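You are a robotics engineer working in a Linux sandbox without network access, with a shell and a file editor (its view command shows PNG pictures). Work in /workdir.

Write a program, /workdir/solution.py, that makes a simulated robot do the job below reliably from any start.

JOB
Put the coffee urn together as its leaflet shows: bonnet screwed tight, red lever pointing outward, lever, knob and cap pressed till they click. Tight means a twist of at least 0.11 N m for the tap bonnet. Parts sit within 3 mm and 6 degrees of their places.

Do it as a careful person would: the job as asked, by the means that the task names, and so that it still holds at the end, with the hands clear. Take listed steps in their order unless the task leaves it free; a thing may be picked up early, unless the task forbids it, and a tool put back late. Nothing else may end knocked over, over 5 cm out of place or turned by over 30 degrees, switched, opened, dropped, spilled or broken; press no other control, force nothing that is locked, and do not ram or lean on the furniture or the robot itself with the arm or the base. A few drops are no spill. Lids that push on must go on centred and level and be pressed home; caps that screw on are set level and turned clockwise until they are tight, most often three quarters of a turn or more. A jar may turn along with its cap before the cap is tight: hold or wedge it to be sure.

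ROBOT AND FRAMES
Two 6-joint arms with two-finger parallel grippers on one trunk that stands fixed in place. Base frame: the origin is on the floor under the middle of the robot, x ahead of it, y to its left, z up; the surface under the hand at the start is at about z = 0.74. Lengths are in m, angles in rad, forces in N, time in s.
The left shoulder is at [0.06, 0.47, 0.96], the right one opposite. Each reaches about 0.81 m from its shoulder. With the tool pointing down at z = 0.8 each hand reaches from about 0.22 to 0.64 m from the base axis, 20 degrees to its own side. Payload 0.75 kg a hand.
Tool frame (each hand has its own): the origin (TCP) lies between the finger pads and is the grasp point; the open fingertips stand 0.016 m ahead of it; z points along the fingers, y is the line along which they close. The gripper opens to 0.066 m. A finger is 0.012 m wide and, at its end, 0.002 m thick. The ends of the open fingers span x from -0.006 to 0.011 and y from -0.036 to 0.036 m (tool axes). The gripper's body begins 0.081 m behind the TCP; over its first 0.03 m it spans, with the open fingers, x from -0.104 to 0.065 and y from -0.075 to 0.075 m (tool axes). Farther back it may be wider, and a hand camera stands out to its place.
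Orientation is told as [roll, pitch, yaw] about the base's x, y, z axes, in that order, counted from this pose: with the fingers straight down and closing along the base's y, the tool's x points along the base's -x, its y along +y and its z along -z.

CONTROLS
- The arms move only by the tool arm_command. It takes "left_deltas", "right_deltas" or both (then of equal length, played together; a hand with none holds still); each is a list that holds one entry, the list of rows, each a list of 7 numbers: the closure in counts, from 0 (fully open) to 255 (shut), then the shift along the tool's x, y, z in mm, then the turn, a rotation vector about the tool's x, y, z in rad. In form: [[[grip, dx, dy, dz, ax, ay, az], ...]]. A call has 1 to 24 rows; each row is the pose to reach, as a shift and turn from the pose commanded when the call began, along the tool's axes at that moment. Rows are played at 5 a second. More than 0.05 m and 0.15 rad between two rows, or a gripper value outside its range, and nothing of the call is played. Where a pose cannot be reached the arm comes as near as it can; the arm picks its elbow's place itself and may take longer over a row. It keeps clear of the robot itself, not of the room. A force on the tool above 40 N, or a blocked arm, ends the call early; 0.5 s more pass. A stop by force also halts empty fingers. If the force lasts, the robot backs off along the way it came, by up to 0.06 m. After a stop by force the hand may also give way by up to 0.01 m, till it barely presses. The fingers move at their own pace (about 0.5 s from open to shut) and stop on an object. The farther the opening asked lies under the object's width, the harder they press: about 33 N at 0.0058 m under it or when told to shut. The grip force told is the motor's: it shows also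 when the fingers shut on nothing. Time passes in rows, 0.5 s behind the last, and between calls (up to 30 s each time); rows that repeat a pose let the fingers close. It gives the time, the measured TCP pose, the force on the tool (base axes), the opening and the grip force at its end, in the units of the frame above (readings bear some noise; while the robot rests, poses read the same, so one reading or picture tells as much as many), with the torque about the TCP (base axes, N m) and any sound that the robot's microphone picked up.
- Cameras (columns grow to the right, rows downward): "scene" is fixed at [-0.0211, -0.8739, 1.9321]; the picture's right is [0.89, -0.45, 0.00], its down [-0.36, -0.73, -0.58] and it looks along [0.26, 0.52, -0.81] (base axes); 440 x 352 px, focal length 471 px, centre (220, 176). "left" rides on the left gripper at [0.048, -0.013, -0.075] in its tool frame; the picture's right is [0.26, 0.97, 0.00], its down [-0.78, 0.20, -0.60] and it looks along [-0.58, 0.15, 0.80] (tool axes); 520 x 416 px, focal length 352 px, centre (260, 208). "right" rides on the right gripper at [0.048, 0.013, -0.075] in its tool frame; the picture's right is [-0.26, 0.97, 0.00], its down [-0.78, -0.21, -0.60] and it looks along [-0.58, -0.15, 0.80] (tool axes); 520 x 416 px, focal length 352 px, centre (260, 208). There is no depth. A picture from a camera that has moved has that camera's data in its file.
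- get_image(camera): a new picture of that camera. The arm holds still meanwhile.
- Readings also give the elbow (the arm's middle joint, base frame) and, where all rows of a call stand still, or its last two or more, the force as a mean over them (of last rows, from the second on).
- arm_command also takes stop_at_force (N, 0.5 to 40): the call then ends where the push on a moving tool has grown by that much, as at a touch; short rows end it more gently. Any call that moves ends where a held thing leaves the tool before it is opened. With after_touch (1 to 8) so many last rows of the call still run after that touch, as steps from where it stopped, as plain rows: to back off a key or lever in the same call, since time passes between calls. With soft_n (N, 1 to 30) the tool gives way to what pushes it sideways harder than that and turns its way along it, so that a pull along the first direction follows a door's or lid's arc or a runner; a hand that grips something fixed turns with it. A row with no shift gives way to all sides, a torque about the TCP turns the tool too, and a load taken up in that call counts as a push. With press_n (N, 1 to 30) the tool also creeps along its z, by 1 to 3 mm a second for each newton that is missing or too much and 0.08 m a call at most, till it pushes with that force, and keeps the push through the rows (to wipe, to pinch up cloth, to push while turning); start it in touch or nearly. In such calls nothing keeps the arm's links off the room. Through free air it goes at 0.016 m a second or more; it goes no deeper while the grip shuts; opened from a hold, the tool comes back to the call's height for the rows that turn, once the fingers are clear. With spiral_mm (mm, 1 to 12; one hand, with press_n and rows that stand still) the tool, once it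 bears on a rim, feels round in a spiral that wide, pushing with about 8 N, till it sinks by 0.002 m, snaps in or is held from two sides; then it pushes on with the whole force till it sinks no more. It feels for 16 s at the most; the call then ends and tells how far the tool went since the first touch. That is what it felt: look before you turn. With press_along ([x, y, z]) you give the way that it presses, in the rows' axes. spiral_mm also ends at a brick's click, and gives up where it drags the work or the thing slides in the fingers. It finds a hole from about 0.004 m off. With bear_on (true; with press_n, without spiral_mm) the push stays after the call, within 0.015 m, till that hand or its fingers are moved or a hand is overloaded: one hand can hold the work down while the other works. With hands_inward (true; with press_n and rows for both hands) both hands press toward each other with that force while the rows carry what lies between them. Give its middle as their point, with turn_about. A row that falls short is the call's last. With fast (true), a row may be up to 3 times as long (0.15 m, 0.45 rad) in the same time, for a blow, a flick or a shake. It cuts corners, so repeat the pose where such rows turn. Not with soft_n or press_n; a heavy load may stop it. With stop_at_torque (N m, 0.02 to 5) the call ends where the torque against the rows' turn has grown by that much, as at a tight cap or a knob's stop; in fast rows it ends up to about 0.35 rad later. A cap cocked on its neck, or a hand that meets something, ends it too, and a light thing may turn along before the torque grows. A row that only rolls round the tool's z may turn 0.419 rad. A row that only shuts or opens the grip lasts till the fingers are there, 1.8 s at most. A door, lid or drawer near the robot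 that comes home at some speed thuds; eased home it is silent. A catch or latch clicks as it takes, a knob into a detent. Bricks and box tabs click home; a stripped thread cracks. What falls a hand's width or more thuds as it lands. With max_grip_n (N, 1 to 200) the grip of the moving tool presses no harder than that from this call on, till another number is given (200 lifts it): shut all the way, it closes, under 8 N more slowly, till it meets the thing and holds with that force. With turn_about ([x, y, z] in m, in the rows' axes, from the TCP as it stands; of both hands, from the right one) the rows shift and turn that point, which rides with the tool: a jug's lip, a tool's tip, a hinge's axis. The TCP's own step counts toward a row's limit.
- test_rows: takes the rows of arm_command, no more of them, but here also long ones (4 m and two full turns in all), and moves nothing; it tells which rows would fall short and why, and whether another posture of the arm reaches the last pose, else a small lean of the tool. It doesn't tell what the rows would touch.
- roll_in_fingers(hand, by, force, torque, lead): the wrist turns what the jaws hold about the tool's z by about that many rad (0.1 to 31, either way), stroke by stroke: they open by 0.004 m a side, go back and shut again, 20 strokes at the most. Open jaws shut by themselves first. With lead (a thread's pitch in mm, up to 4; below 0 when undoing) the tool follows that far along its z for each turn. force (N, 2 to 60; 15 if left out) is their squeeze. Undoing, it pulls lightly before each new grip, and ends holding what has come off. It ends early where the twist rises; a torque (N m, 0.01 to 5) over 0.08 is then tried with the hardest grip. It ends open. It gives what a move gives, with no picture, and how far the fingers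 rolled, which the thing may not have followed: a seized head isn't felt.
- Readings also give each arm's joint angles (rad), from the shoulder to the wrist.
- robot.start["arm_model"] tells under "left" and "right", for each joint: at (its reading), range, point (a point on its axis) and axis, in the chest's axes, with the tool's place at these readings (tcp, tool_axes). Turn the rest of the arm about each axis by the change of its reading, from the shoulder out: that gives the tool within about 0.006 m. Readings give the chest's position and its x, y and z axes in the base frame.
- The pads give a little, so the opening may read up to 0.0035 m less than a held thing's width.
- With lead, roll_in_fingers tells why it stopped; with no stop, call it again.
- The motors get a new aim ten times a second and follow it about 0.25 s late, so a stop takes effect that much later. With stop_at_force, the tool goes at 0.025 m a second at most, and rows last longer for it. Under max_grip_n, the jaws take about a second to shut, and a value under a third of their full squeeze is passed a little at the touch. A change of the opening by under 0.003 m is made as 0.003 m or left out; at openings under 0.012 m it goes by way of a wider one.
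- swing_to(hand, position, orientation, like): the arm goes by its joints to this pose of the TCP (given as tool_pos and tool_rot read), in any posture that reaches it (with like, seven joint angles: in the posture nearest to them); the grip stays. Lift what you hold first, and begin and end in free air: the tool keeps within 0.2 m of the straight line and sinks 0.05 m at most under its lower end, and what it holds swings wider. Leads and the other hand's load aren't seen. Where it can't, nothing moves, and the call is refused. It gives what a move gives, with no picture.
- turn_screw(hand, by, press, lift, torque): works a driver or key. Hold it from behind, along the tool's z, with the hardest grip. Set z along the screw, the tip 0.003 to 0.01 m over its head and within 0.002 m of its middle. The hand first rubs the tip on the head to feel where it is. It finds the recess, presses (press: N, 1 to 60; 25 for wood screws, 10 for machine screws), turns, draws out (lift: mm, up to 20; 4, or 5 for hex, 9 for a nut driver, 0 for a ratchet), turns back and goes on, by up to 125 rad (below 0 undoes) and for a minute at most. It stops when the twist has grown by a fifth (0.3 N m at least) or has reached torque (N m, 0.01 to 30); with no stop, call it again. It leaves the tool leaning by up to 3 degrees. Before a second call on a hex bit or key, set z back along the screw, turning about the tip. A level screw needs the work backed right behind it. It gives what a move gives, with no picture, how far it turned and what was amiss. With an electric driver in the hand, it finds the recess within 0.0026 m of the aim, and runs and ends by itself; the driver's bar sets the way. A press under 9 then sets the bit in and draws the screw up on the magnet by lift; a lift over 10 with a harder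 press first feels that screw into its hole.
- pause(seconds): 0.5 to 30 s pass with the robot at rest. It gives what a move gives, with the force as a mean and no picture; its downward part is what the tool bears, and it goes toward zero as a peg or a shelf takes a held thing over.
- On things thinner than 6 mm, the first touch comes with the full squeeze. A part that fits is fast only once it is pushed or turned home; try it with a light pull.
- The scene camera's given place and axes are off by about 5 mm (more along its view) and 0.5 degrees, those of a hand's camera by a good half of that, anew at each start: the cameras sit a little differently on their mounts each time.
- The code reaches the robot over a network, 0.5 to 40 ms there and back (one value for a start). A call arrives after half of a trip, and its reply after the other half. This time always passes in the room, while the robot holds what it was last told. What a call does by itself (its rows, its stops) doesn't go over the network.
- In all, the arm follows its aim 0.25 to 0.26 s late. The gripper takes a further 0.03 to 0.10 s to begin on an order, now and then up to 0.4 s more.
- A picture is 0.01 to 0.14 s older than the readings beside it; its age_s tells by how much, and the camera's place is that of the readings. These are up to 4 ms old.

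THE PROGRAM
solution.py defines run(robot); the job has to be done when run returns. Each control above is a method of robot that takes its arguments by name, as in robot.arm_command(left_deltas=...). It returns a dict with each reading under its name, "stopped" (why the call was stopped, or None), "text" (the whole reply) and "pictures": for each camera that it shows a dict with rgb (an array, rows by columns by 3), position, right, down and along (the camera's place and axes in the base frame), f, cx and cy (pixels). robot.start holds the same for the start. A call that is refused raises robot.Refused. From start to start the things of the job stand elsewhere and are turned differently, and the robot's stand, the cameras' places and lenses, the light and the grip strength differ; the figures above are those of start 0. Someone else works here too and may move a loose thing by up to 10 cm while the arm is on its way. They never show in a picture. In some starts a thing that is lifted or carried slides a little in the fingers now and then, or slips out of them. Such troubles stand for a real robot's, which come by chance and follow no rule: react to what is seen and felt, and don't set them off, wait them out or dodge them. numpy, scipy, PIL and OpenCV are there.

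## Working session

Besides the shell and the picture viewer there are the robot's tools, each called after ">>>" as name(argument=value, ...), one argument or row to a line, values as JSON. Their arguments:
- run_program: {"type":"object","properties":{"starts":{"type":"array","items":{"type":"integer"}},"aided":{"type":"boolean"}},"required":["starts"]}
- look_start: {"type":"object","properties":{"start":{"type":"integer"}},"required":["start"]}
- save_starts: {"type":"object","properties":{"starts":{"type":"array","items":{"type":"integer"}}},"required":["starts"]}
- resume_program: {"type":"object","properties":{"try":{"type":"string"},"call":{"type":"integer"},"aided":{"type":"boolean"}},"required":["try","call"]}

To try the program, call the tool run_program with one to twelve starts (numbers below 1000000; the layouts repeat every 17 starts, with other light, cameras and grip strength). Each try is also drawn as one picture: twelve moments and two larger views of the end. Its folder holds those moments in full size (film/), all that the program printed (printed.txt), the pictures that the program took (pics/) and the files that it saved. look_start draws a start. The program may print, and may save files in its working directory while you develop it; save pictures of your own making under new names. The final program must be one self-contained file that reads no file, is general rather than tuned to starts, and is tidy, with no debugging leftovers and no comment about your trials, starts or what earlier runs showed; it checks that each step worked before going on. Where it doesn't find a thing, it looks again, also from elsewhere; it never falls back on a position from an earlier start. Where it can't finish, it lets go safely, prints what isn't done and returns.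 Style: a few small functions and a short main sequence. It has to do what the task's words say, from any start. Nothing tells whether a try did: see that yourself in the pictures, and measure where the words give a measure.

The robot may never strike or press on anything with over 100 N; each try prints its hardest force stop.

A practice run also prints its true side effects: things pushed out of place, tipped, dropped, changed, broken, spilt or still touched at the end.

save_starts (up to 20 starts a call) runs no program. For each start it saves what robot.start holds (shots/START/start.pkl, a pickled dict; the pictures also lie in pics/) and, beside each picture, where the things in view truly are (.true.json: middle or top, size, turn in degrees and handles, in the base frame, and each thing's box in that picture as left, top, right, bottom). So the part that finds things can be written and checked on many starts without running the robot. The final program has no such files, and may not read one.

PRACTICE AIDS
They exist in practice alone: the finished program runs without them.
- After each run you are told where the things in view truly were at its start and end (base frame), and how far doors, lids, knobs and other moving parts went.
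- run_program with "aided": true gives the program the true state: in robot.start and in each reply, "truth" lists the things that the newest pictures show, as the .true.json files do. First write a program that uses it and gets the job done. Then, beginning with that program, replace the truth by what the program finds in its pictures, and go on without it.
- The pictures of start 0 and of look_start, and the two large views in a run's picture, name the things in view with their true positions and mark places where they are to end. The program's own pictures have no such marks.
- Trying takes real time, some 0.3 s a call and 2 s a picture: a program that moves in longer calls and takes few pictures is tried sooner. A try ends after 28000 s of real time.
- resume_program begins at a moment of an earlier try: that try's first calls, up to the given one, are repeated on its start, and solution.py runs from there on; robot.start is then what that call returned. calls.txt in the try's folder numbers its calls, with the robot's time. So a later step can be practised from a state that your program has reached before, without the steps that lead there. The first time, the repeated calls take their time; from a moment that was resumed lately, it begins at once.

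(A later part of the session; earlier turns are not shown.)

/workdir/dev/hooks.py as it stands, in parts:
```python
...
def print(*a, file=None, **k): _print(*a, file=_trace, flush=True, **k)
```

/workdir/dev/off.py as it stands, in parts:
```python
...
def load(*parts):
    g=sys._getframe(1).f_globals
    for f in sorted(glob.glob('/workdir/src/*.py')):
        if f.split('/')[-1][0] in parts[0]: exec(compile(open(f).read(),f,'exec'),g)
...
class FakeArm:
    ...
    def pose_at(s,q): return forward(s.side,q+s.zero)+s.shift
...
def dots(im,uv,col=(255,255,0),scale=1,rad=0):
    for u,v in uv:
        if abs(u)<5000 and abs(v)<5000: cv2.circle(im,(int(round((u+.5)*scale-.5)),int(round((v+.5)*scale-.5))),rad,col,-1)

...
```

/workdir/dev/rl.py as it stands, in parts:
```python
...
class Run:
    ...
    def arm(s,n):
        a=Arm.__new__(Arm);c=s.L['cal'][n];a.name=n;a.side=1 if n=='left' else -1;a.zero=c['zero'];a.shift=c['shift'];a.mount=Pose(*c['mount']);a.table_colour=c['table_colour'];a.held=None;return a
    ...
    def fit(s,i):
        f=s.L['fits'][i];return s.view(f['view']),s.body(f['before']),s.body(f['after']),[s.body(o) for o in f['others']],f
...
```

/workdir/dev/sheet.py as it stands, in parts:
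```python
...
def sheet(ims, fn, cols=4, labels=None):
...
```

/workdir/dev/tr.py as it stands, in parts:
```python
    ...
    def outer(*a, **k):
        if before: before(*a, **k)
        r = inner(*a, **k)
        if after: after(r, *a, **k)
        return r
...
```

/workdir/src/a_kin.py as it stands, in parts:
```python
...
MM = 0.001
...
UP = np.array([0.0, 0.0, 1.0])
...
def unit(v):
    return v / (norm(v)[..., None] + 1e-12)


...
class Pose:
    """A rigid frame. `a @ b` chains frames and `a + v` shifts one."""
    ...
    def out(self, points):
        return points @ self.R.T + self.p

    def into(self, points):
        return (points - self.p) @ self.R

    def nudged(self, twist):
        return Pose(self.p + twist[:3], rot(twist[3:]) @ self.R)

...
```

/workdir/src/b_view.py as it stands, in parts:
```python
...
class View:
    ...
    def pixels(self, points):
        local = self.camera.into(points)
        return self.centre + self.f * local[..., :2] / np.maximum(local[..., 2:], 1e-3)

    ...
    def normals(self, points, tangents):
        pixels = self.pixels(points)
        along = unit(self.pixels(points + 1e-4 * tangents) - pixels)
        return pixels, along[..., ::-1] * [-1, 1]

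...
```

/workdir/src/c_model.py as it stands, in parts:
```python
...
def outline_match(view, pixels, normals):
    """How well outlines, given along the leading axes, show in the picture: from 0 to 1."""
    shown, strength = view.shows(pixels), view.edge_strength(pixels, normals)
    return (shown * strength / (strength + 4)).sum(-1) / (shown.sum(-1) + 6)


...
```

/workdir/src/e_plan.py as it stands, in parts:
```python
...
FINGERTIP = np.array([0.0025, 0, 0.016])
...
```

>>> run_program(
  starts=[34,35,46,42],
  aided=true,
)

```text
start 34: the program ran to its end; ended at 863 s after 584 calls; force stops 4, the hardest at 79 N; side effects: none; picture: runs/019_start34/film.png
truly, at the start (base frame, m): coffee urn middle [0.494, -0.076, 0.827], turned -97.0 degrees; pump tube middle [0.371, -0.421, 0.817], turned 15.0 degrees; grounds basket middle [0.5, -0.32, 0.768], turned -90.0 degrees; water spreader middle [0.286, 0.265, 0.762], turned 107.0 degrees; urn lid middle [0.483, 0.267, 0.763], turned -113.0 degrees; tap plunger middle [0.406, -0.269, 0.777], turned -123.0 degrees; tap spring middle [0.521, -0.402, 0.752], turned -83.0 degrees; gauge seal middle [0.27, -0.444, 0.757], turned 33.0 degrees; gauge tube middle [0.455, -0.45, 0.805], turned -90.0 degrees; tap bonnet middle [0.301, -0.55, 0.757], turned -53.0 degrees; tap lever middle [0.274, -0.238, 0.754], turned 176.0 degrees; gauge cap middle [0.286, -0.401, 0.752], turned 6.0 degrees; parts tray middle [0.42, 0.265, 0.746], turned -90.0 degrees; parts tray middle [0.42, -0.365, 0.755], turned -90.0 degrees
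truly, at the end (base frame, m): coffee urn middle [0.492, -0.078, 0.827], turned -96.0 degrees; pump tube middle [0.371, -0.421, 0.817], turned 15.0 degrees; grounds basket middle [0.5, -0.32, 0.768], turned -90.0 degrees; urn lid middle [0.483, 0.267, 0.763], turned -113.0 degrees; tap plunger middle [0.39, -0.041, 0.819], turned -106.0 degrees; gauge seal middle [0.27, -0.444, 0.757], turned 33.0 degrees; gauge tube middle [0.455, -0.45, 0.805], turned -90.0 degrees; tap bonnet middle [0.39, -0.041, 0.821], turned 103.0 degrees; tap lever middle [0.328, -0.061, 0.75], turned -16.0 degrees; gauge cap middle [0.286, -0.401, 0.752], turned 6.0 degrees; parts tray middle [0.42, 0.265, 0.746], turned -90.0 degrees; parts tray middle [0.42, -0.365, 0.755], turned -90.0 degrees
orce on the tool passed its limit at 56 N (the readings are from after the stop); the commanded pose is now the measured one | the right arm was stopped: stopped (right hand): the force on the tool passed its limit at 51 N (the readings are from after the stop); the commanded pose is now the measured one | Not done: lever, seal, tube, cap, pump, basket, spreader, lid, knob. | END t862/772 00:26:41

start 35: the program ran to its end; ended at 699 s after 435 calls; force stops 0; side effects: none; picture: runs/019_start35/film.png
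truly, at the start (base frame, m): coffee urn middle [0.543, -0.079, 0.827], turned -94.0 degrees; pump tube middle [0.47, -0.542, 0.813], turned 136.0 degrees; grounds basket middle [0.515, -0.353, 0.768], turned 70.0 degrees; water spreader middle [0.342, 0.244, 0.761], turned -86.0 degrees; urn lid middle [0.491, 0.321, 0.763], turned -86.0 degrees; tap plunger middle [0.248, -0.323, 0.773], turned -163.0 degrees; tap spring middle [0.323, -0.48, 0.752], turned 121.0 degrees; gauge seal middle [0.292, -0.335, 0.757], turned 41.0 degrees; gauge tube middle [0.455, -0.45, 0.805], turned -90.0 degrees; sight knob middle [0.331, 0.404, 0.758], turned -12.0 degrees; tap bonnet middle [0.35, -0.403, 0.761], turned -54.0 degrees; tap lever middle [0.284, -0.243, 0.754], turned -157.0 degrees; gauge cap middle [0.349, -0.314, 0.752], turned -73.0 degrees; parts tray middle [0.43, 0.302, 0.746], turned -86.0 degrees; parts tray middle [0.42, -0.365, 0.755], turned -90.0 degrees
truly, at the end (base frame, m): coffee urn middle [0.543, -0.079, 0.827], turned -94.0 degrees; pump tube middle [0.47, -0.542, 0.813], turned 136.0 degrees; grounds basket middle [0.498, -0.327, 0.768], turned 70.0 degrees; water spreader middle [0.342, 0.244, 0.761], turned -86.0 degrees; urn lid middle [0.491, 0.321, 0.763], turned -86.0 degrees; tap plunger middle [0.44, -0.045, 0.819], turned -93.0 degrees; tap spring middle [0.446, -0.043, 0.746], turned 29.0 degrees; gauge seal middle [0.292, -0.335, 0.757], turned 41.0 degrees; gauge tube middle [0.455, -0.45, 0.805], turned -90.0 degrees; sight knob middle [0.331, 0.404, 0.758], turned -12.0 degrees; tap bonnet middle [0.35, -0.403, 0.761], turned -54.0 degrees; tap lever middle [0.284, -0.243, 0.754], turned -157.0 degrees; gauge cap middle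 [0.349, -0.314, 0.752], turned -73.0 degrees; parts tray middle [0.42, -0.365, 0.755], turned -90.0 degrees; parts tray middle [0.43, 0.302, 0.746], turned -86.0 degrees
spring: the fingers missed the spring | spring: there is no way to take the spring | spring: the spring is not on the urn | spring: the fingers missed the spring | spring: the spring is not on the urn | spring: the fingers missed the spring | Not done: spring, bonnet, lever, seal, tube, cap, pump, basket, spreader, lid, knob. | END t692/699 00:23:44

start 46: the program ran to its end; ended at 650 s after 408 calls; force stops 0; side effects: none; picture: runs/019_start46/film.png
truly, at the start (base frame, m): coffee urn middle [0.547, 0.093, 0.827], turned -89.0 degrees; pump tube middle [0.554, -0.34, 0.817], turned -73.0 degrees; grounds basket middle [0.5, -0.22, 0.768], turned -90.0 degrees; water spreader middle [0.295, 0.35, 0.762], turned 25.0 degrees; urn lid middle [0.494, 0.423, 0.763], turned -80.0 degrees; tap plunger middle [0.39, -0.185, 0.777], turned -90.0 degrees; tap spring middle [0.303, -0.308, 0.752], turned 45.0 degrees; gauge seal middle [0.596, -0.277, 0.753], turned 52.0 degrees; gauge tube middle [0.455, -0.35, 0.805], turned -90.0 degrees; sight knob middle [0.269, 0.517, 0.756], turned 117.0 degrees; tap bonnet middle [0.294, -0.374, 0.761], turned 111.0 degrees; tap lever middle [0.311, -0.187, 0.754], turned -90.0 degrees; gauge cap middle [0.475, -0.385, 0.752], turned 156.0 degrees; parts tray middle [0.42, -0.265, 0.755], turned -90.0 degrees; parts tray middle [0.435, 0.397, 0.746], turned -80.0 degrees
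truly, at the end (base frame, m): coffee urn middle [0.547, 0.093, 0.827], turned -89.0 degrees; pump tube middle [0.554, -0.34, 0.817], turned -73.0 degrees; grounds basket middle [0.499, -0.22, 0.768], turned -90.0 degrees; water spreader middle [0.295, 0.35, 0.762], turned 25.0 degrees; urn lid middle [0.494, 0.423, 0.763], turned -80.0 degrees; tap plunger middle [0.442, 0.118, 0.819], turned 21.0 degrees; tap spring middle [0.373, -0.028, 0.746], turned 14.0 degrees; gauge seal middle [0.596, -0.277, 0.753], turned 52.0 degrees; gauge tube middle [0.455, -0.351, 0.805], turned -90.0 degrees; tap bonnet middle [0.294, -0.375, 0.761], turned 111.0 degrees; tap lever middle [0.311, -0.188, 0.754], turned -90.0 degrees; gauge cap middle [0.475, -0.385, 0.752], turned 157.0 degrees; parts tray middle [0.435, 0.397, 0.746], turned -80.0 degrees; parts tray middle [0.419, -0.266, 0.755], turned -90.0 degrees
spring: the fingers missed the spring | spring: the fingers missed the spring | spring: the spring is not where it was | spring: the fingers missed the spring | spring: the fingers missed the spring | spring: the fingers missed the spring | Not done: spring, bonnet, lever, seal, tube, cap, pump, basket, spreader, lid, knob. | END t650/648 00:23:15

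start 42: the program ran to its end; ended at 569 s after 356 calls; force stops 0; side effects: none; picture: runs/019_start42/film.png
truly, at the start (base frame, m): coffee urn middle [0.502, 0.02, 0.827], turned -108.0 degrees; pump tube middle [0.558, -0.5, 0.813], turned -57.0 degrees; grounds basket middle [0.5, -0.27, 0.768], turned -90.0 degrees; water spreader middle [0.39, 0.286, 0.761], turned -72.0 degrees; urn lid middle [0.515, 0.397, 0.763], turned -72.0 degrees; tap plunger middle [0.312, -0.197, 0.777], turned -152.0 degrees; tap spring middle [0.451, -0.438, 0.752], turned -63.0 degrees; gauge seal middle [0.614, -0.397, 0.749], turned 106.0 degrees; gauge tube middle [0.455, -0.4, 0.805], turned -90.0 degrees; sight knob middle [0.36, 0.389, 0.758], turned -173.0 degrees; tap bonnet middle [0.304, -0.354, 0.761], turned 70.0 degrees; tap lever middle [0.311, -0.237, 0.754], turned -90.0 degrees; gauge cap middle [0.383, -0.285, 0.752], turned -165.0 degrees; parts tray middle [0.461, 0.364, 0.746], turned -72.0 degrees; parts tray middle [0.42, -0.315, 0.755], turned -90.0 degrees
truly, at the end (base frame, m): coffee urn middle [0.502, 0.02, 0.827], turned -108.0 degrees; pump tube middle [0.558, -0.5, 0.813], turned -57.0 degrees; grounds basket middle [0.5, -0.263, 0.768], turned -90.0 degrees; water spreader middle [0.39, 0.286, 0.761], turned -72.0 degrees; urn lid middle [0.515, 0.397, 0.763], turned -72.0 degrees; tap plunger middle [0.409, 0.076, 0.819], turned 102.0 degrees; gauge seal middle [0.614, -0.397, 0.749], turned 106.0 degrees; gauge tube middle [0.456, -0.392, 0.805], turned -89.0 degrees; sight knob middle [0.36, 0.389, 0.758], turned -173.0 degrees; tap bonnet middle [0.304, -0.348, 0.761], turned 70.0 degrees; tap lever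 middle [0.31, -0.231, 0.754], turned -89.0 degrees; gauge cap middle [0.383, -0.278, 0.752], turned -164.0 degrees; parts tray middle [0.42, -0.307, 0.755], turned -89.0 degrees; parts tray middle [0.461, 0.364, 0.746], turned -72.0 degrees
spring: the fingers missed the spring | spring: the fingers missed the spring | spring: the fingers missed the spring | spring: the fingers missed the spring | spring: the fingers missed the spring | spring: the fingers missed the spring | Not done: spring, bonnet, lever, seal, tube, cap, pump, basket, spreader, lid, knob. | END t569/566 00:20:52
```

```bash
cd /workdir; for s in 35 42; do echo "#### $s"; sed -n '/== spring/,$p' runs/019_start$s/trace.txt | cut -c1-170 | head -34; done
```

```text
#### 35
== spring t127/36 00:11:34
 route right c0.6 tilt 20 None
  fit43 v25 scout pot+handles q0.62 d [-0.2 -0.0 -0.4 -0.0  0.1 -0.1]
  expect urn v25 0.62
  fit44 v25 scout tap+plunger q0.69 d [ 0.2  0.1  0.6 -0.0 -0.0 -0.0]
  MOVED basket v25->v26 [-17.0  26.0   0.0] to [ 498.0 -327.0  768.0] tilt 0
  fit45 v26 locate* spring q0.58 d [ 2.6 -0.2 -0.8  0.0  0.1 -0.0]
  fit46 v26 locate* spring q0.66 d [ 1.1 -1.9 -1.7 -3.8  4.6  0.0]
  expect spring v26 0.66
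  fit47 v27 locate* spring q0.55 d [ 0.2 -0.1 -0.0 -0.1 -0.0  0.0]
  fit48 v27 locate* spring q0.54 d [ 0.3 -0.3  0.0 -1.1 -0.5 -0.0]
  expect spring v27 0.48
 grip w12.2 g8.5
  fit49 v28 watch* pot+handles q0.70 d [ 7.8 -0.6 -2.8  1.1  0.3 -0.7]
  fit50 v28 watch* pot+handles q0.71 d [ 9.8 -2.3 -3.7  1.0  0.2 -0.5]
  fit51 v29 check_hold* spring q0.40 d [-0.1  0.2 -0.2 -0.2  0.3  0.0]
  fit52 v29 check_hold* spring q0.48 d [ 2.9  1.7 -3.0 -0.7  1.3  0.1]
  hold err [-0.8  3.9 -2.0] lean 2/4 w12.2
  fit53 v30 check_hold* spring q0.44 d [ 0.0  0.1 -0.1 -0.1  0.1  0.0]
  fit54 v30 check_hold* spring q0.48 d [ 1.2  0.5 -1.6 -0.7  1.4  0.1]
  hold err [-0.8  4.0 -2.0] lean 0/3 w12.2
  fit55 v30 glance tap+plunger q0.63 d [ 0.1  0.2 -0.2 -0.0 -0.0 -0.0]
 lowered r left [ 0.2 -0.3 29.0] F [-1.1 -2.1 -0.6]
 engaged h106.5 lat [ 0.1 -0.2]
  push r 2 left [ 0.5  0.4 28.5] F [ 0.1 -0.5  6.0] w12.2
  push r 4 left [-0.9 -0.2 26.3] F [-1.9 -2.2  6.5] w12.2
  push r 4 left [-1.6 -0.6 25.9] F [-0.1 -0.1  7.4] w12.2
  push r 5 left [-2.2 -1.0 23.8] F [-0.5  0.3  8.7] w12.2
  push r 5 left [-2.6 -1.6 19.2] F [-1.7 -1.0  7.5] w12.2
  push r 2 left [-1.2 -0.8 19.3] F [-1.8 -2.7  6.4] w12.2
  push r 5 left [-1.2 -1.1 16.0] F [-0.6  0.2  7.3] w12.2
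  push r 3 left [-1.0 -1.2 15.7] F [-0.8 -0.5  7.4] w12.2
  push r 5 left [-0.8 -1.2 13.3] F [-0.6  0.0  8.7] w12.2
  push r 4 left [-0.9 -1.4 12.2] F [-1.6 -1.5  8.7] w12.2
#### 42
== spring t121/34 00:11:35
 route right c2.2 tilt 40 None
  fit43 v25 scout pot+handles q0.63 d [ 0.5 -0.1  0.4  0.0 -0.0 -0.2]
  expect urn v25 0.63
  fit44 v25 scout tap+plunger q0.67 d [-0.4 -0.1  0.6 -0.0 -0.0  0.0]
  fit45 v26 locate* spring q0.47 d [-1.3  0.2 -0.4 -0.0  0.1 -0.0]
  fit46 v26 locate* spring q0.52 d [-2.1  0.0 -0.6 -0.7  3.8 -0.0]
  expect spring v26 0.47
  fit47 v27 locate* spring q0.48 d [ 0.2 -0.3 -0.1 -0.2  0.2  0.0]
  fit48 v27 locate* spring q0.50 d [-0.2 -0.4 -0.5 -0.8  3.2  0.0]
  expect spring v27 0.48
spring: the fingers missed the spring
STOCK t159/174 00:12:45 missing [] []
== spring t159/174 00:12:45
 route right c2.2 tilt 40 None
  fit71 v42 watch* pot+handles q0.73 d [ 1.2  1.1  0.3  0.6  0.2 -0.2]
  fit72 v42 watch* pot+handles q0.73 d [ 1.2  1.1  0.3  0.6  0.2 -0.2]
  fit73 v44 scout pot+handles q0.63 d [-0.1  0.9 -1.0 -0.1  0.0  0.5]
  expect urn v44 0.63
  fit74 v44 scout tap+plunger q0.66 d [-0.3 -0.1  0.3 -0.0 -0.0  0.0]
  fit75 v45 locate* spring q0.43 d [-0.9  0.2 -0.0  0.0  0.1  0.0]
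  fit76 v45 locate* spring q0.47 d [-0.8  0.4 -0.9  1.2  3.6  0.0]
  expect spring v45 0.43
  fit77 v46 locate* spring q0.45 d [-1.0  0.4  0.3 -0.0  0.2  0.0]
  fit78 v46 locate* spring q0.46 d [-1.4  0.3  0.1  0.2  3.1 -0.0]
  expect spring v46 0.45
spring: the fingers missed the spring
STOCK t240/255 00:14:32 missing [] []
== spring t240/255 00:14:32
 route right c2.3 tilt 40 None
  fit101 v61 watch* pot+handles q0.73 d [ 2.4  1.4  1.2  0.6  0.0 -0.1]
  fit102 v61 watch* pot+handles q0.73 d [ 2.5  1.3  1.1  0.6  0.0 -0.0]
  fit103 v63 scout pot+handles q0.64 d [ 0.2  1.0 -0.8 -0.1 -0.1  0.4]
  expect urn v63 0.64
```

```bash
cd /workdir && grep -v "  fit" runs/019_start34/trace.txt | cut -c1-190 | sed -n '/== spring/,$p' | grep -v "expect bonnet\|grip w3" | head -90
```

```text
== spring t133/34 00:11:47
 route right c0.6 tilt 20 None
  expect urn v26 0.59
  expect spring v27 0.64
  expect spring v28 0.54
 grip w13.2 g6.8
  hold err [-3.7  0.9  0.7] lean 1/6 w12.5
  hold err [-3.5  0.8  1.4] lean 0/5 w12.5
 lowered r left [ 0.3 -0.8 -0.5] F [ 2.0  1.7 -0.5]
 engaged h77.0 lat [ 0.3 -0.9]
  expect urn v33 0.62
  expect spring v33 0.50
 INSPECT spring True 0.50 d[ 0.7  0.4 -0.6] lean 3.0 yaw 0 fast False TRUE v33 d[-0.0 -0.3  0.3] tilt 0 yaw -91 urn [524.0 -53.0] -97.0 0
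== bonnet t187/34 00:12:38
 route right c0.6 tilt 20 None
  expect urn v35 0.62
  MOVED bonnet v36->v37 [-49.0 -36.0   0.0] to [ 252.0 -586.0  757.0] tilt 0
bonnet: the bonnet is not where it was
STOCK t224/238 00:14:12 missing [] []
== bonnet t224/238 00:14:12
 route right c0.7 tilt 20 None
  expect urn v54 0.61
  hold err [-3.7  0.9  1.6] lean 1/0 w37.0
  hold err [-3.8  1.0  1.7] lean 1/1 w37.0
 lowered r left [-0.3  1.4  5.5] F [-1.8  0.3  1.5]
 engaged h71.5 lat [-0.3  1.5]
  follow h70.4 at [388.4 -33.8] TRUE v60 d[-0.4  0.4  6.2] tilt 0 yaw 17
  follow h69.7 at [388.8 -33.9] TRUE v61 d[-0.4  0.4  6.2] tilt 0 yaw 12
  follow h69.3 at [388.8 -34.0] TRUE v62 d[-1.4  0.3  5.2] tilt 0 yaw 70
  follow h69.2 at [388.8 -33.9] TRUE v63 d[-1.4  0.3  5.2] tilt 0 yaw 18
  follow h68.8 at [388.6 -34.1] TRUE v64 d[-1.4  0.3  5.2] tilt 0 yaw -3
  follow h68.9 at [388.1 -34.5] TRUE v65 d[-1.4  0.3  4.2] tilt 0 yaw -8
  follow h68.8 at [387.4 -35.0] TRUE v66 d[-0.4  0.4  4.2] tilt 0 yaw -1
  follow h68.2 at [387.3 -35.2] TRUE v67 d[-1.0 -0.4  4.2] tilt 0 yaw 16
  follow h68.3 at [387.1 -35.9] TRUE v68 d[-1.0 -0.4  4.2] tilt 0 yaw 11
  follow h68.0 at [386.7 -35.8] TRUE v69 d[-1.0 -0.4  3.2] tilt 0 yaw 65
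  follow h68.0 at [386.9 -35.8] TRUE v70 d[-1.0 -0.4  3.2] tilt 0 yaw 13
  follow h67.7 at [386.4 -36.2] TRUE v71 d[-1.0 -0.4  3.2] tilt 0 yaw -3
  follow h66.6 at [387.1 -36.1] TRUE v72 d[-1.0 -0.4  2.2] tilt 0 yaw -8
  follow h66.9 at [386.5 -37.0] TRUE v73 d[-0.0 -0.3  2.2] tilt 0 yaw -1
  follow h66.8 at [385.9 -37.4] TRUE v74 d[-0.1  0.7  2.2] tilt 0 yaw 16
  follow h66.1 at [386.5 -37.8] TRUE v75 d[-1.1  0.6  2.2] tilt 0 yaw 11
  follow h66.1 at [385.3 -38.5] TRUE v76 d[-1.1  0.6  1.2] tilt 0 yaw 64
  follow h65.4 at [386.3 -37.7] TRUE v77 d[-1.2  1.6  1.2] tilt 0 yaw 12
  follow h65.4 at [385.3 -38.9] TRUE v78 d[-1.6 -1.2  1.2] tilt 0 yaw -4
  follow h65.2 at [384.5 -39.5] TRUE v79 d[-0.7 -0.1  0.2] tilt 0 yaw -9
  follow h64.3 at [385.7 -38.9] TRUE v80 d[-0.7 -0.1  0.2] tilt 0 yaw -1
  follow h63.9 at [386.1 -38.9] TRUE v81 d[-0.7 -0.1  0.2] tilt 0 yaw -1
 screwed h60.1 [ 2 -1  0 -4 -5 -1 -4 -4 -7  6  0 -1 -3 -1  0 -3 -1  1 -5 -3  2 23 25] True
  expect urn v83 0.63
 INSPECT bonnet True 0.31 d[0.3 0.4 0.8] lean 0.3 yaw -0 fast True TRUE v83 d[-0.7 -0.1  0.2] tilt 0 yaw -162 urn [522.0 -55.0] -96.0 0
== lever t582/238 00:20:50
 route right c2.1 tilt 0 [300.0 -60.0 742.0]
  expect lever v84 0.65
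  expect lever v85 0.64
 grip w16.8 g25.3
lever: the lever slipped out of the fingers
  MOVED lever v85->v86 [ -2.0 158.0  -4.0] to [272.0 -80.0 750.0] tilt 180
STOCK t622/636 00:22:28 missing [] ["lever off 12 fallen False {'name': 'tap lever', 'centre': [0.272, -0.08, 0.75], 'size': [0.018, 0.051, 0.02], 'yaw': 144.0, 'tilt': 180, 'foot_top_z': [0
== lever t622/636 00:22:28
 route right c0.5 tilt 0 None
  expect urn v102 0.63
  expect lever v103 0.32
  expect lever v104 0.24
 grip w13.2 g25.2
  hold err [ 1.2 -0.4 -3.1] lean 1/158 w13.2
  hold err [ 1.4  0.2 -2.3] lean 0/160 w13.2
 lowered r left [-0.2 -0.0 17.8] F [0.7 1.8 0.5]
  hold err [ 3.4  0.1 -7.3] lean 1/160 w13.0
 lowered r left [ 1.0  1.6 12.9] F [-2.3 -3.8  1.0]
 engaged h107.9 lat [1.1 1.7]
  push r 2 left [ 1.5  2.1 12.6] F [ 2.8  4.0 12.3] w13.0
  push r 5 left [ 1.5  2.1 12.5] F [ 0.0 -0.5 10.7] w13.0
  push r 7 left [ 1.7  2.6 12.1] F [ 4.7  5.1 14.4] w13.0
  push r 10 left [ 1.9  2.5 11.9] F [ 1.6  4.6 16.7] w13.0
  push r 13 left [ 2.6  1.7 11.5] F [-2.7  1.4 18.8] w13.0
  push r 15 left [ 4.9  1.0 10.0] F [-0.7  6.6 21.1] w13.0
  push r 16 left [6.4 0.3 9.9] F [-3.0  4.3 21.0] w13.0
  push r 19 left [ 7.9 -0.6  9.6] F [-3.0  6.3 22.0] w13.0
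  push r 21 left [11.4 -2.0  4.4] F [-1.6  9.0 17.7] w13.7
  push r 18 left [ 19.4 -11.8  -8.0] F [ 4.6  9.1 16.3] w13.0
  expect urn v110 0.66
  expect lever v110 0.08
 INSPECT lever False 0.53 d[0.4 0.4 1.5] lean 0.2 yaw -0 fast False TRUE v110 d[ -87.0   95.0 -100.9] tilt 15 yaw 84 urn [522.0 -55.0] -96.0 0
lever: the lever is not on the urn
STOCK t757/772 00:25:06 missing [] []
== lever t757/772 00:25:06
  expect urn v127 0.67
  expect lever v127 0.08
 INSPECT lever False 0.23 d[0.2 0.3 0.6] lean 0.1 yaw 0 fast False TRUE v127 d[ -87.0   95.0 -100.9] tilt 15 yaw 84 urn [522.0 -55.0] -96.0 0
```

```bash
cd /workdir/dev && cat > mv.py <<'E'
from rl import *
r=Run(sys.argv[1]);t0,t1=float(sys.argv[2]),float(sys.argv[3])
np.set_printoptions(precision=1,suppress=True,linewidth=200,floatmode='fixed')
for m in r.L['moves']:
    if t0<m['t']<t1:
        a=r.arm(m['arm']);p=a.pose_at(m['q']);tip=p.out(FINGERTIP);aim=a.pose_at(m['aims'][-1]).out(FINGERTIP)
        print(f"{m['t']:.1f} {m['arm'][0]} n{len(m['aims'])} tip",tip*1000,'aim-',(aim-tip)*1000,f"w{m['w']*1000:.1f} g{m['g']:.0f} F",np.array(m['F']),m['held'] or '')
E
python3 mv.py 019_start42 128 148; echo; sed -n '/== spring/,$p' ../runs/019_start46/trace.txt | grep -v watch | cut -c1-150 | head -24; sed -n '/== spring/,$p' ../runs/019_start35/trace.txt | cut -c1-170 | sed -n 35,52p; python3 rl.py 019_start42 45 47 v27 v26
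```

```text
134.0 r n7 tip [ 441.6 -438.9  766.9] aim- [4.8 0.2 6.6] w27.5 g0 F [ 0.4 -0.3 -2.2] 
135.6 r n4 tip [ 450.2 -437.7  750.6] aim- [5.1 0.7 6.7] w27.5 g0 F [-1.4  1.1  0.2] 
136.9 r n4 tip [ 450.8 -439.1  750.9] aim- [4.2 1.7 6.1] w16.0 g8 F [-0.8 -1.3  0.8] 
138.1 r n1 tip [ 451.0 -439.1  751.1] aim- [4.5 0.4 6.3] w27.9 g0 F [ 0.3 -0.7 -0.7] 
139.0 r n2 tip [ 451.0 -439.1  751.1] aim- [4.7 0.4 6.4] w27.9 g0 F [ 0.8  0.2 -1.0] 
141.0 r n7 tip [ 422.5 -444.4  805.3] aim- [ 4.4 -0.3  5.8] w27.9 g0 F [ 1.9 -0.9 -0.7] 
141.9 l n2 tip [ 270.7  415.5 1061.9] aim- [3.4 0.2 6.1] w66.0 g0 F [-1.4  0.6 -2.1] 
145.2 r n1 tip [ 274.2 -416.3 1063.4] aim- [0.9 0.6 3.1] w66.0 g0 F [ 2.1 -0.5  2.6] 

== spring t126/34 00:11:46
 route right c1.6 tilt 40 None
  fit43 v25 scout pot+handles q0.67 d [-0.1 -0.6  0.2  0.1  0.1 -0.0]
  expect urn v25 0.67
  fit44 v25 scout tap+plunger q0.65 d [-0.2 -0.3  0.8 -0.0 -0.0  0.0]
  fit45 v26 locate* spring q0.51 d [-0.2 -1.4 -0.3 -0.1 -0.1 -0.0]
  fit46 v26 locate* spring q0.52 d [-0.5 -1.5 -0.9 -4.1 -0.7  0.0]
  expect spring v26 0.51
  fit47 v27 locate* spring q0.45 d [ 0.1 -0.2  0.5 -0.1  0.1 -0.0]
  fit48 v27 locate* spring q0.45 d [ 0.4 -0.6  0.5 -1.7 -0.9 -0.0]
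  expect spring v27 0.43
 grip w12.6 g8.3
  fit51 v29 check_hold* spring q0.45 d [-0.4  0.2  0.5 -0.3  0.2  0.0]
  fit52 v29 check_hold* spring q0.60 d [ 3.6  5.1 -2.0 -3.1  1.7 -0.0]
  hold err [-4.6  6.8  1.0] lean 4/1 w12.6
  fit53 v30 check_hold* spring q0.56 d [ 0.2 -0.1 -0.1 -0.0  0.0  0.0]
  fit54 v30 check_hold* spring q0.54 d [ 1.5  4.2 -1.2 -0.3  0.2  0.0]
  hold err [-4.1  6.4  0.5] lean 0/4 w12.6
  fit55 v30 glance tap+plunger q0.69 d [-0.1  0.2 -0.2  0.0 -0.0 -0.0]
 lowered r left [ 1.6  1.6 30.4] F [5.3 7.1 1.8]
  fit56 v31 check_hold* spring q0.46 d [-0.8  0.7  0.4  0.2 -0.1 -0.0]
  fit57 v31 check_hold* spring q0.54 d [ 1.2  3.8 -0.9 -0.1  0.1  0.0]
  hold err [-2.9 11.1  0.2] lean 0/4 w12.6
  fit58 v31 glance tap+plunger q0.68 d [-0.0 -0.2  0.2  0.0  0.0  0.0]
  push r 5 left [-0.6 -0.9 11.4] F [-0.7 -0.1 10.6] w12.2
  push r 5 left [-0.8 -1.3  8.1] F [2.0 1.4 7.3] w12.2
  push r 3 left [-2.5 -2.6 -0.8] F [0.6 1.8 1.4] w9.7
  fit56 v32 scout pot+handles q0.61 d [-0.2  0.1 -0.1 -0.0  0.1  0.1]
  expect urn v32 0.61
  fit57 v32 scout tap+plunger q0.68 d [ 0.2  0.0  0.5 -0.0 -0.0  0.0]
  fit58 v32 find_on_urn* spring q0.13 d [-0.3  0.3 -1.0 -0.1 -0.1  0.0]
  fit59 v32 find_on_urn* spring q0.29 d [-2.7  1.3 -5.2  1.0 -3.6 -0.1]
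  fit60 v32 find_on_urn* spring q0.22 d [-1.3  2.7 -3.8 -0.8 -0.3  0.1]
  fit61 v32 find_on_urn* spring q0.25 d [ 1.7 -2.0 -0.1  0.3  0.4  0.0]
  fit62 v32 find_on_urn* spring q0.26 d [ 1.4 -2.2 -7.4  0.3 -0.3 -0.0]
  fit63 v32 find_on_urn* spring q0.18 d [ 0.2 -3.2 -6.9  2.0 -2.3 -0.2]
  fit64 v32 find_on_urn* spring q0.22 d [ 1.0 -1.6 -7.8 -3.7 -4.2 -5.6]
  fit65 v32 find_on_urn* spring q0.18 d [ 0.0 -2.3 -7.5 -0.2 -3.1 -1.9]
  fit66 v32 find_on_urn* spring q0.15 d [ 0.4 -3.0 -1.9 -0.3 -1.2  1.1]
  fit67 v32 find_on_urn* spring q0.15 d [-0.3 -0.6 -4.4 -1.7 -1.3  1.6]
  fit68 v32 find_on_urn* spring q0.17 d [-1.6 -0.4 -2.5 -1.0 -2.0  0.3]
  fit69 v32 find_on_urn* spring q0.21 d [ 1.8 -2.0 -6.9  0.6  1.0  1.3]
```

View /workdir/view/a.png

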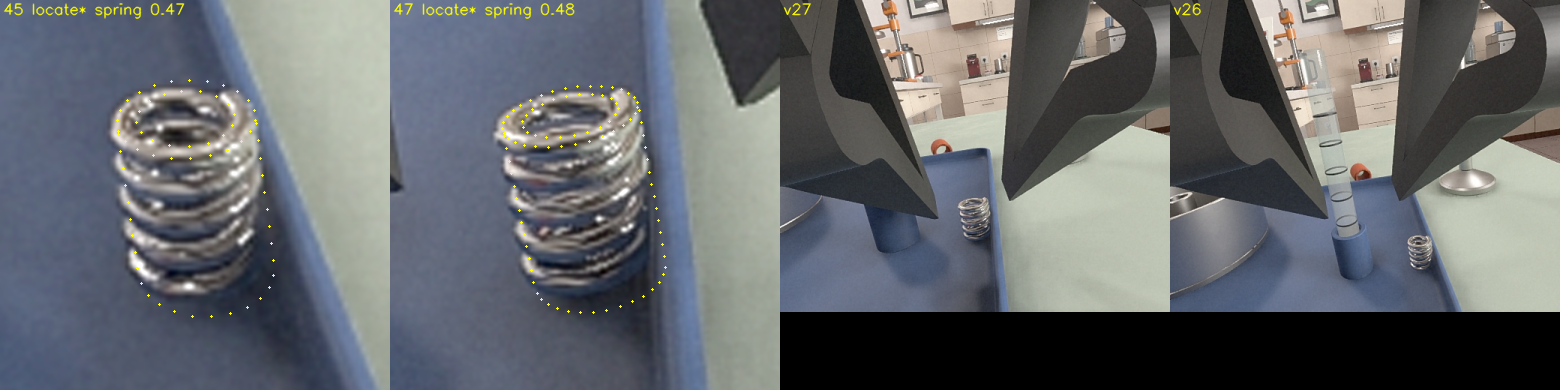

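```bash
cd /workdir/dev && grep -v "  fit" ../runs/019_start34/trace.txt | cut -c1-230 | tail -22; python3 mv.py 019_start34 590 606; echo;  python3 mv.py 019_start34 800 870 | tail -32; grep -n "" ../runs/019_start34/calls.txt | tail -5 | cut -c1-200
```

```text
 INSPECT lever False 0.53 d[0.4 0.4 1.5] lean 0.2 yaw -0 fast False TRUE v110 d[ -87.0   95.0 -100.9] tilt 15 yaw 84 urn [522.0 -55.0] -96.0 0
lever: the lever is not on the urn
STOCK t757/772 00:25:06 missing [] []
== lever t757/772 00:25:06
  expect urn v127 0.67
  expect lever v127 0.08
 INSPECT lever False 0.23 d[0.2 0.3 0.6] lean 0.1 yaw 0 fast False TRUE v127 d[ -87.0   95.0 -100.9] tilt 15 yaw 84 urn [522.0 -55.0] -96.0 0
 route right c5.3 tilt -30 None
  expect urn v129 0.59
  expect lever v130 0.54
  expect lever v131 0.61
 grip w17.0 g24.4
lever: the right arm has no clear way
  TEXT 837.2 None ['right hand out of reach, approached as far as the arm can: row 6 (row 6: joint 4 at its end (1 is at the shoulder); short by 0.007 m and 0.07 rad)']
lever: the right arm was stopped: stopped (right hand): the force on the tool passed its limit at 79 N (the readings are from after the stop); the commanded pose is now the measured one
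lever: the right arm was stopped: stopped (right hand): the force on the tool passed its limit at 49 N (the readings are from after the stop); the commanded pose is now the measured one
lever: the right arm was stopped: stopped (right hand): the force on the tool passed its limit at 56 N (the readings are from after the stop); the commanded pose is now the measured one
the right arm was stopped: stopped (right hand): the force on the tool passed its limit at 51 N (the readings are from after the stop); the commanded pose is now the measured one
 lowered r left [  0.0  -0.2 147.6] F [-4.1 -3.1  1.2]
  TEXT 860.6 None ['heard: thud']
Not done: lever, seal, tube, cap, pump, basket, spreader, lid, knob.
END t862/772 00:26:41
590.6 r n1 tip [376.9 -71.6 916.2] aim- [ 2.5  3.0 11.4] w41.8 g0 F [ 0.0  0.6 -0.2] 
594.3 r n7 tip [ 271.3 -253.9  778.7] aim- [1.6 3.6 2.6] w33.8 g0 F [-0.1 -0.2 -0.6] 
596.1 r n5 tip [ 270.1 -253.2  758.0] aim- [2.7 3.0 3.8] w33.8 g0 F [ 0.3  0.5 -1.2] 
597.4 r n4 tip [ 270.6 -252.8  758.0] aim- [2.6 2.6 4.1] w16.8 g25 F [ 1.1  1.8 -0.2] 
599.1 r n6 tip [ 271.2 -253.6  797.4] aim- [2.3 3.5 4.9] w16.8 g25 F [ 1.2  1.3 -0.9] lever
601.7 r n2 tip [296.3 -80.6 788.5] aim- [2.5 5.8 9.6] w0.0 g20 F [ 2.9  6.2 -2.8] 
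603.7 r n7 tip [287.7 -80.7 855.8] aim- [1.1 6.9 6.4] w0.0 g20 F [ 0.1 -3.4 -1.8] 
604.6 l n2 tip [ 272.7  415.7 1063.2] aim- [ 2.6 -0.3  5.5] w66.0 g0 F [-2.9 -0.4 -2.9] 

805.3 r n6 tip [390.7  -6.6 915.9] aim- [ 1.4  2.2 15.6] w66.0 g0 F [1.0 2.8 1.0] 
816.3 r n6 tip [375.4  -7.3 912.9] aim- [ 1.2  4.3 16.2] w66.0 g0 F [ 0.2  0.5 -1.2] 
817.8 r n1 tip [375.4  -7.2 911.1] aim- [ 1.2  2.2 16.4] w33.8 g0 F [ 1.5  5.3 -0.3] 
826.4 r n7 tip [ 447.6 -136.0  765.5] aim- [ 5.0  4.1 12.4] w33.8 g0 F [ 0.5 -0.6 -0.4] 
828.2 r n5 tip [ 447.8 -125.3  748.6] aim- [ 7.0  2.4 12.5] w33.8 g0 F [-1.5 -1.4 -0.2] 
829.5 r n4 tip [ 448.7 -126.1  748.8] aim- [ 6.7  3.0 12.7] w33.8 g0 F [-1.9 -1.1  0.0] 
830.9 r n4 tip [ 450.8 -126.5  750.0] aim- [ 4.9  3.3 11.8] w33.8 g0 F [ 1.2  0.9 -0.8] 
832.2 r n4 tip [ 450.7 -126.4  750.2] aim- [ 5.6  2.9 11.5] w17.0 g24 F [2.3 1.6 0.1] 
833.9 r n6 tip [ 450.3 -126.6  789.6] aim- [ 5.3  2.8 12.4] w17.0 g25 F [ 0.8  0.6 -1.3] lever
835.5 r n2 tip [ 450.4 -126.6  789.7] aim- [ 4.8  2.6 11.6] w17.0 g25 F [ 0.5  0.2 -1.8] lever
837.2 r n18 tip [431.1 -96.5 825.7] aim- [-42.1  58.4  79.6] w17.0 g25 F [ 1.0 -0.6 -4.4] lever
850.0 r n46 tip [299.4 -61.2 989.1] aim- [2.2 2.3 7.2] w17.0 g25 F [-7.8 -6.6 -1.6] lever
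852.0 r n2 tip [306.9 -49.0 911.0] aim- [ 1.7  2.0 11.8] w17.0 g25 F [-3.1 -3.0 -0.8] lever
854.1 r n2 tip [311.8 -39.8 903.5] aim- [ 1.6  2.0 12.7] w17.0 g25 F [-1.4  0.2  0.0] lever
856.1 r n2 tip [315.3 -33.8 898.8] aim- [ 1.7  1.9 12.5] w17.0 g25 F [-0.3 -1.1  0.6] lever
858.6 r n4 tip [317.4 -31.1 894.6] aim- [ 1.5  2.0 10.4] w17.0 g25 F [1.2 1.2 4.2] lever
859.9 r n4 tip [317.2 -31.5 894.9] aim- [1.8 2.5 9.7] w17.0 g25 F [-4.1 -3.1  1.2] lever
860.6 r n1 tip [317.3 -31.3 895.2] aim- [ 1.7  2.0 12.6] w34.1 g0 F [1.9 2.7 1.1] 
862.5 r n7 tip [343.1 -42.0 949.3] aim- [ 1.6  2.4 14.2] w34.1 g0 F [-6.1 -5.7 -1.7] 
579:579 857.3 s swing_to
580:580 858.6 s arm_command
581:581 859.9 s arm_command
582:582 860.6 s arm_command
583:583 862.5 s arm_command
```

```bash
cd /workdir/dev && cat > t24.py <<'E'
from rl import *
load('hij')
r=Run('019_start34');np.set_printoptions(precision=2,suppress=True,linewidth=200)
for m in r.L['moves']:
    if 828<m['t']<857: print(m['t'],m['q'],m['aims'][-1],[e[:120] for e in m['extra'] if 'picture' not in e][:1])
for i,f in enumerate(r.L['fits']):
    if f['view']>=128: print(i,f['tag'],f['view'],f['after']['name'],f['after']['pose'][0])
E
python3 t24.py; sed -n '566,580p' ../runs/019_start34/calls.txt | tr '\n' ';'
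```

```text
828.2 [ 0.52  0.68  1.83 -1.78 -0.51 -1.72] [ 0.52  0.66  1.83 -1.78 -0.51 -1.72] []
829.5 [ 0.52  0.68  1.83 -1.78 -0.51 -1.72] [ 0.52  0.66  1.83 -1.78 -0.51 -1.72] []
830.9 [ 0.52  0.68  1.83 -1.77 -0.50 -1.74] [ 0.52  0.66  1.83 -1.77 -0.51 -1.72] []
832.2 [ 0.52  0.68  1.83 -1.77 -0.51 -1.73] [ 0.52  0.66  1.83 -1.77 -0.50 -1.73] []
833.9 [ 0.52  0.58  1.84 -1.93 -0.53 -1.55] [ 0.52  0.56  1.84 -1.93 -0.53 -1.55] []
835.5 [ 0.52  0.58  1.84 -1.93 -0.53 -1.55] [ 0.52  0.56  1.84 -1.93 -0.53 -1.55] []
837.2 [ 0.77  0.44  1.89 -3.06 -0.23  0.19] [ 1.11  0.63  1.21  2.61 -1.29  1.64] ['right hand out of reach, approached as far as the arm can: row 6 (row 6: joint 4 at its end (1 is at the shoulder); shor']
850.0 [0.76 0.73 0.86 0.70 1.96 1.19] [0.76 0.73 0.83 0.71 1.97 1.21] []
852.0 [0.76 0.82 0.95 0.67 1.80 1.07] [0.76 0.80 0.94 0.67 1.80 1.07] ['stops so far: 1, the hardest at 79 N']
854.1 [0.77 0.81 0.96 0.66 1.73 1.10] [0.77 0.79 0.96 0.66 1.73 1.11] ['stops so far: 2, the hardest at 79 N']
856.1 [0.78 0.81 0.97 0.65 1.68 1.12] [0.78 0.79 0.96 0.65 1.68 1.13] ['stops so far: 3, the hardest at 79 N']
257 scout 129 urn [ 0.52 -0.05  0.74]
258 scout 129 urn [ 0.52 -0.05  0.74]
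259 locate* 130 lever [ 0.45 -0.13  0.74]
260 locate* 130 lever [ 0.45 -0.13  0.74]
261 locate* 131 lever [ 0.45 -0.13  0.74]
262 locate* 131 lever [ 0.45 -0.13  0.74]
566 832.2 s arm_command;567 833.9 s arm_command;568 835.5 s arm_command;569 837.2 s arm_command;570 839.7 s swing_to;571 845.1 s arm_command;572 850.0 s arm_command;573 851.1 s swing_to;574 852.0 s arm_command;575 853.2 s swing_to;576 854.1 s arm_command;577 855.2 s swing_to;578 856.1 s arm_command;579 857.3 s swing_to;580 858.6 s arm_command;
```

View /workdir/runs/019_start34/film/11_863s.png

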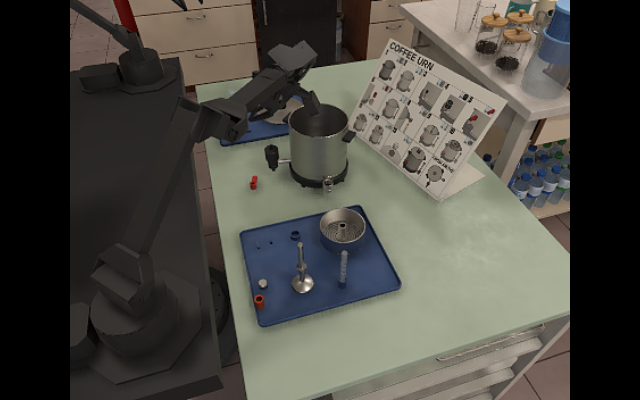

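```bash
cd /workdir
cd dev && cat > t25.py <<'E'
from rl import *
from scipy.optimize import minimize
def helix(eye,R,rho,pitch,turns,z0,hand,phase):
    t=np.linspace(0,2*np.pi*turns,int(turns*26));a=hand*t+phase
    out=np.c_[np.cos(a),np.sin(a),0*a];c=R*out+np.outer(z0+pitch*t/2/np.pi,UP);T=unit(np.c_[-hand*R*np.sin(a),hand*R*np.cos(a),0*a+pitch/2/np.pi])
    ray=unit(eye-c);side=unit(np.cross(T,ray))*rho
    keep=(out@unit(eye*[1,1,0])>-.25)|(t>t[-1]-2*np.pi)
    return np.r_[(c+side)[keep],(c-side)[keep]],np.r_[T[keep],T[keep]]
def score(v,pose,par,hand,phase):
    P,T=helix(pose.into(v.camera.p),*par,hand,phase);px,n=v.normals(pose.out(P),T@pose.R.T);return outline_match(v,px,n)
if __name__=='__main__':
  D=[]
  for run in ['019_start42','019_start46','019_start35','019_start34','018_start38','018_start46']:
    R=Run(run);ids=[i for i,f in enumerate(R.L['fits']) if f['after']['name']=='spring' and f['tag'].startswith('locate') and f['view']>14]
    v,_,b,_,_=R.fit(ids[2]);D.append((v,Pose(b.pose.p)))
  par=np.array([5.3,.85,3.0,5,.8])*[MM,MM,MM,1,MM]
  for hand in (1,-1):
    S=[]
    for v,p in D:
        best=max((score(v,p+np.array([x,y,0])*MM,par,hand,ph),x,y,ph) for x in np.arange(-2,2.1,.5) for y in np.arange(-2,2.1,.5) for ph in np.arange(0,6.28,.52))
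        S.append(best)
    print(hand,[round(s[0],2) for s in S])
    if hand==1 or np.mean([s[0] for s in S])>m: m=np.mean([s[0] for s in S]);keep=hand,S
  hand,S=keep;X=[np.array([s[1],s[2],0,0,0,s[3]]) for s in S]
  pose=lambda p,x:p.nudged(np.r_[x[:3]*MM,x[3:5]*.05,0])
  y=par/[MM,MM,MM,1,MM]
  for it in range(4):
    X=[minimize(lambda x:-score(v,pose(p,x),y*[MM,MM,MM,1,MM],hand,x[5])+.003*(x[2:5]**2).sum(),x,method='Nelder-Mead',options=dict(initial_simplex=x+np.r_[np.zeros((1,6)),.4*np.eye(6)],maxfev=400)).x for (v,p),x in zip(D,X)]
    r=minimize(lambda y:-np.mean([score(v,pose(p,x),np.r_[y[:3],y[3],y[4]]*[MM,MM,MM,1,MM],hand,x[5]) for (v,p),x in zip(D,X)]),y,method='Nelder-Mead',options=dict(initial_simplex=y+np.r_[np.zeros((1,5)),.15*np.eye(5)],maxfev=200));y=r.x;print(hand,y.round(2),r.fun)
  print(np.round(X,1));o=[]
  for (v,p),x in zip(D,X):
    q=pose(p,x);c=v.pixels(q.p+.008*UP);k=130/(v.f*.013/v.camera.into(q.p)[2]);M=np.array([[-k,0,130+c[0]*k],[0,-k,130+c[1]*k]])
    im=cv2.warpAffine(gam(v.rgb,.7),M,(260,260),flags=cv2.INTER_CUBIC);dots(im,v.pixels(q.out(helix(q.into(v.camera.p),*(y*[MM,MM,MM,1,MM]),hand,x[5])[0]))@M[:,:2].T+M[:,2],rad=1);o.append(im)
  sheet(o,'/workdir/view/a.png',6,['']*6)
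E
python3 t25.py
```

```text
1 [np.float64(0.45), np.float64(0.48), np.float64(0.49), np.float64(0.54), np.float64(0.45), np.float64(0.47)]
-1 [np.float64(0.42), np.float64(0.49), np.float64(0.52), np.float64(0.52), np.float64(0.46), np.float64(0.48)]
1 [5.3 0.8 3.0 5.0 0.8] -0.49310266316224954
1 [5.3 0.8 3.0 5.0 0.8] -0.49436359668448454
1 [5.3 0.8 3.0 5.0 0.8] -0.49553928272513786
1 [5.3 0.8 3.0 5.0 0.8] -0.49671846339378867
[[ 1.5  1.5  0.0  0.1 -0.0  2.6]
 [-0.5  2.1  0.1  0.1 -0.1  5.7]
 [ 0.7 -1.0  0.1  0.1 -0.1  6.3]
 [ 0.6 -1.4  0.1  0.2  0.0  2.6]
 [ 1.1 -1.1  0.0  0.0  0.0  0.5]
 [-0.9  2.1  0.0 -0.0  0.3  1.6]]
```

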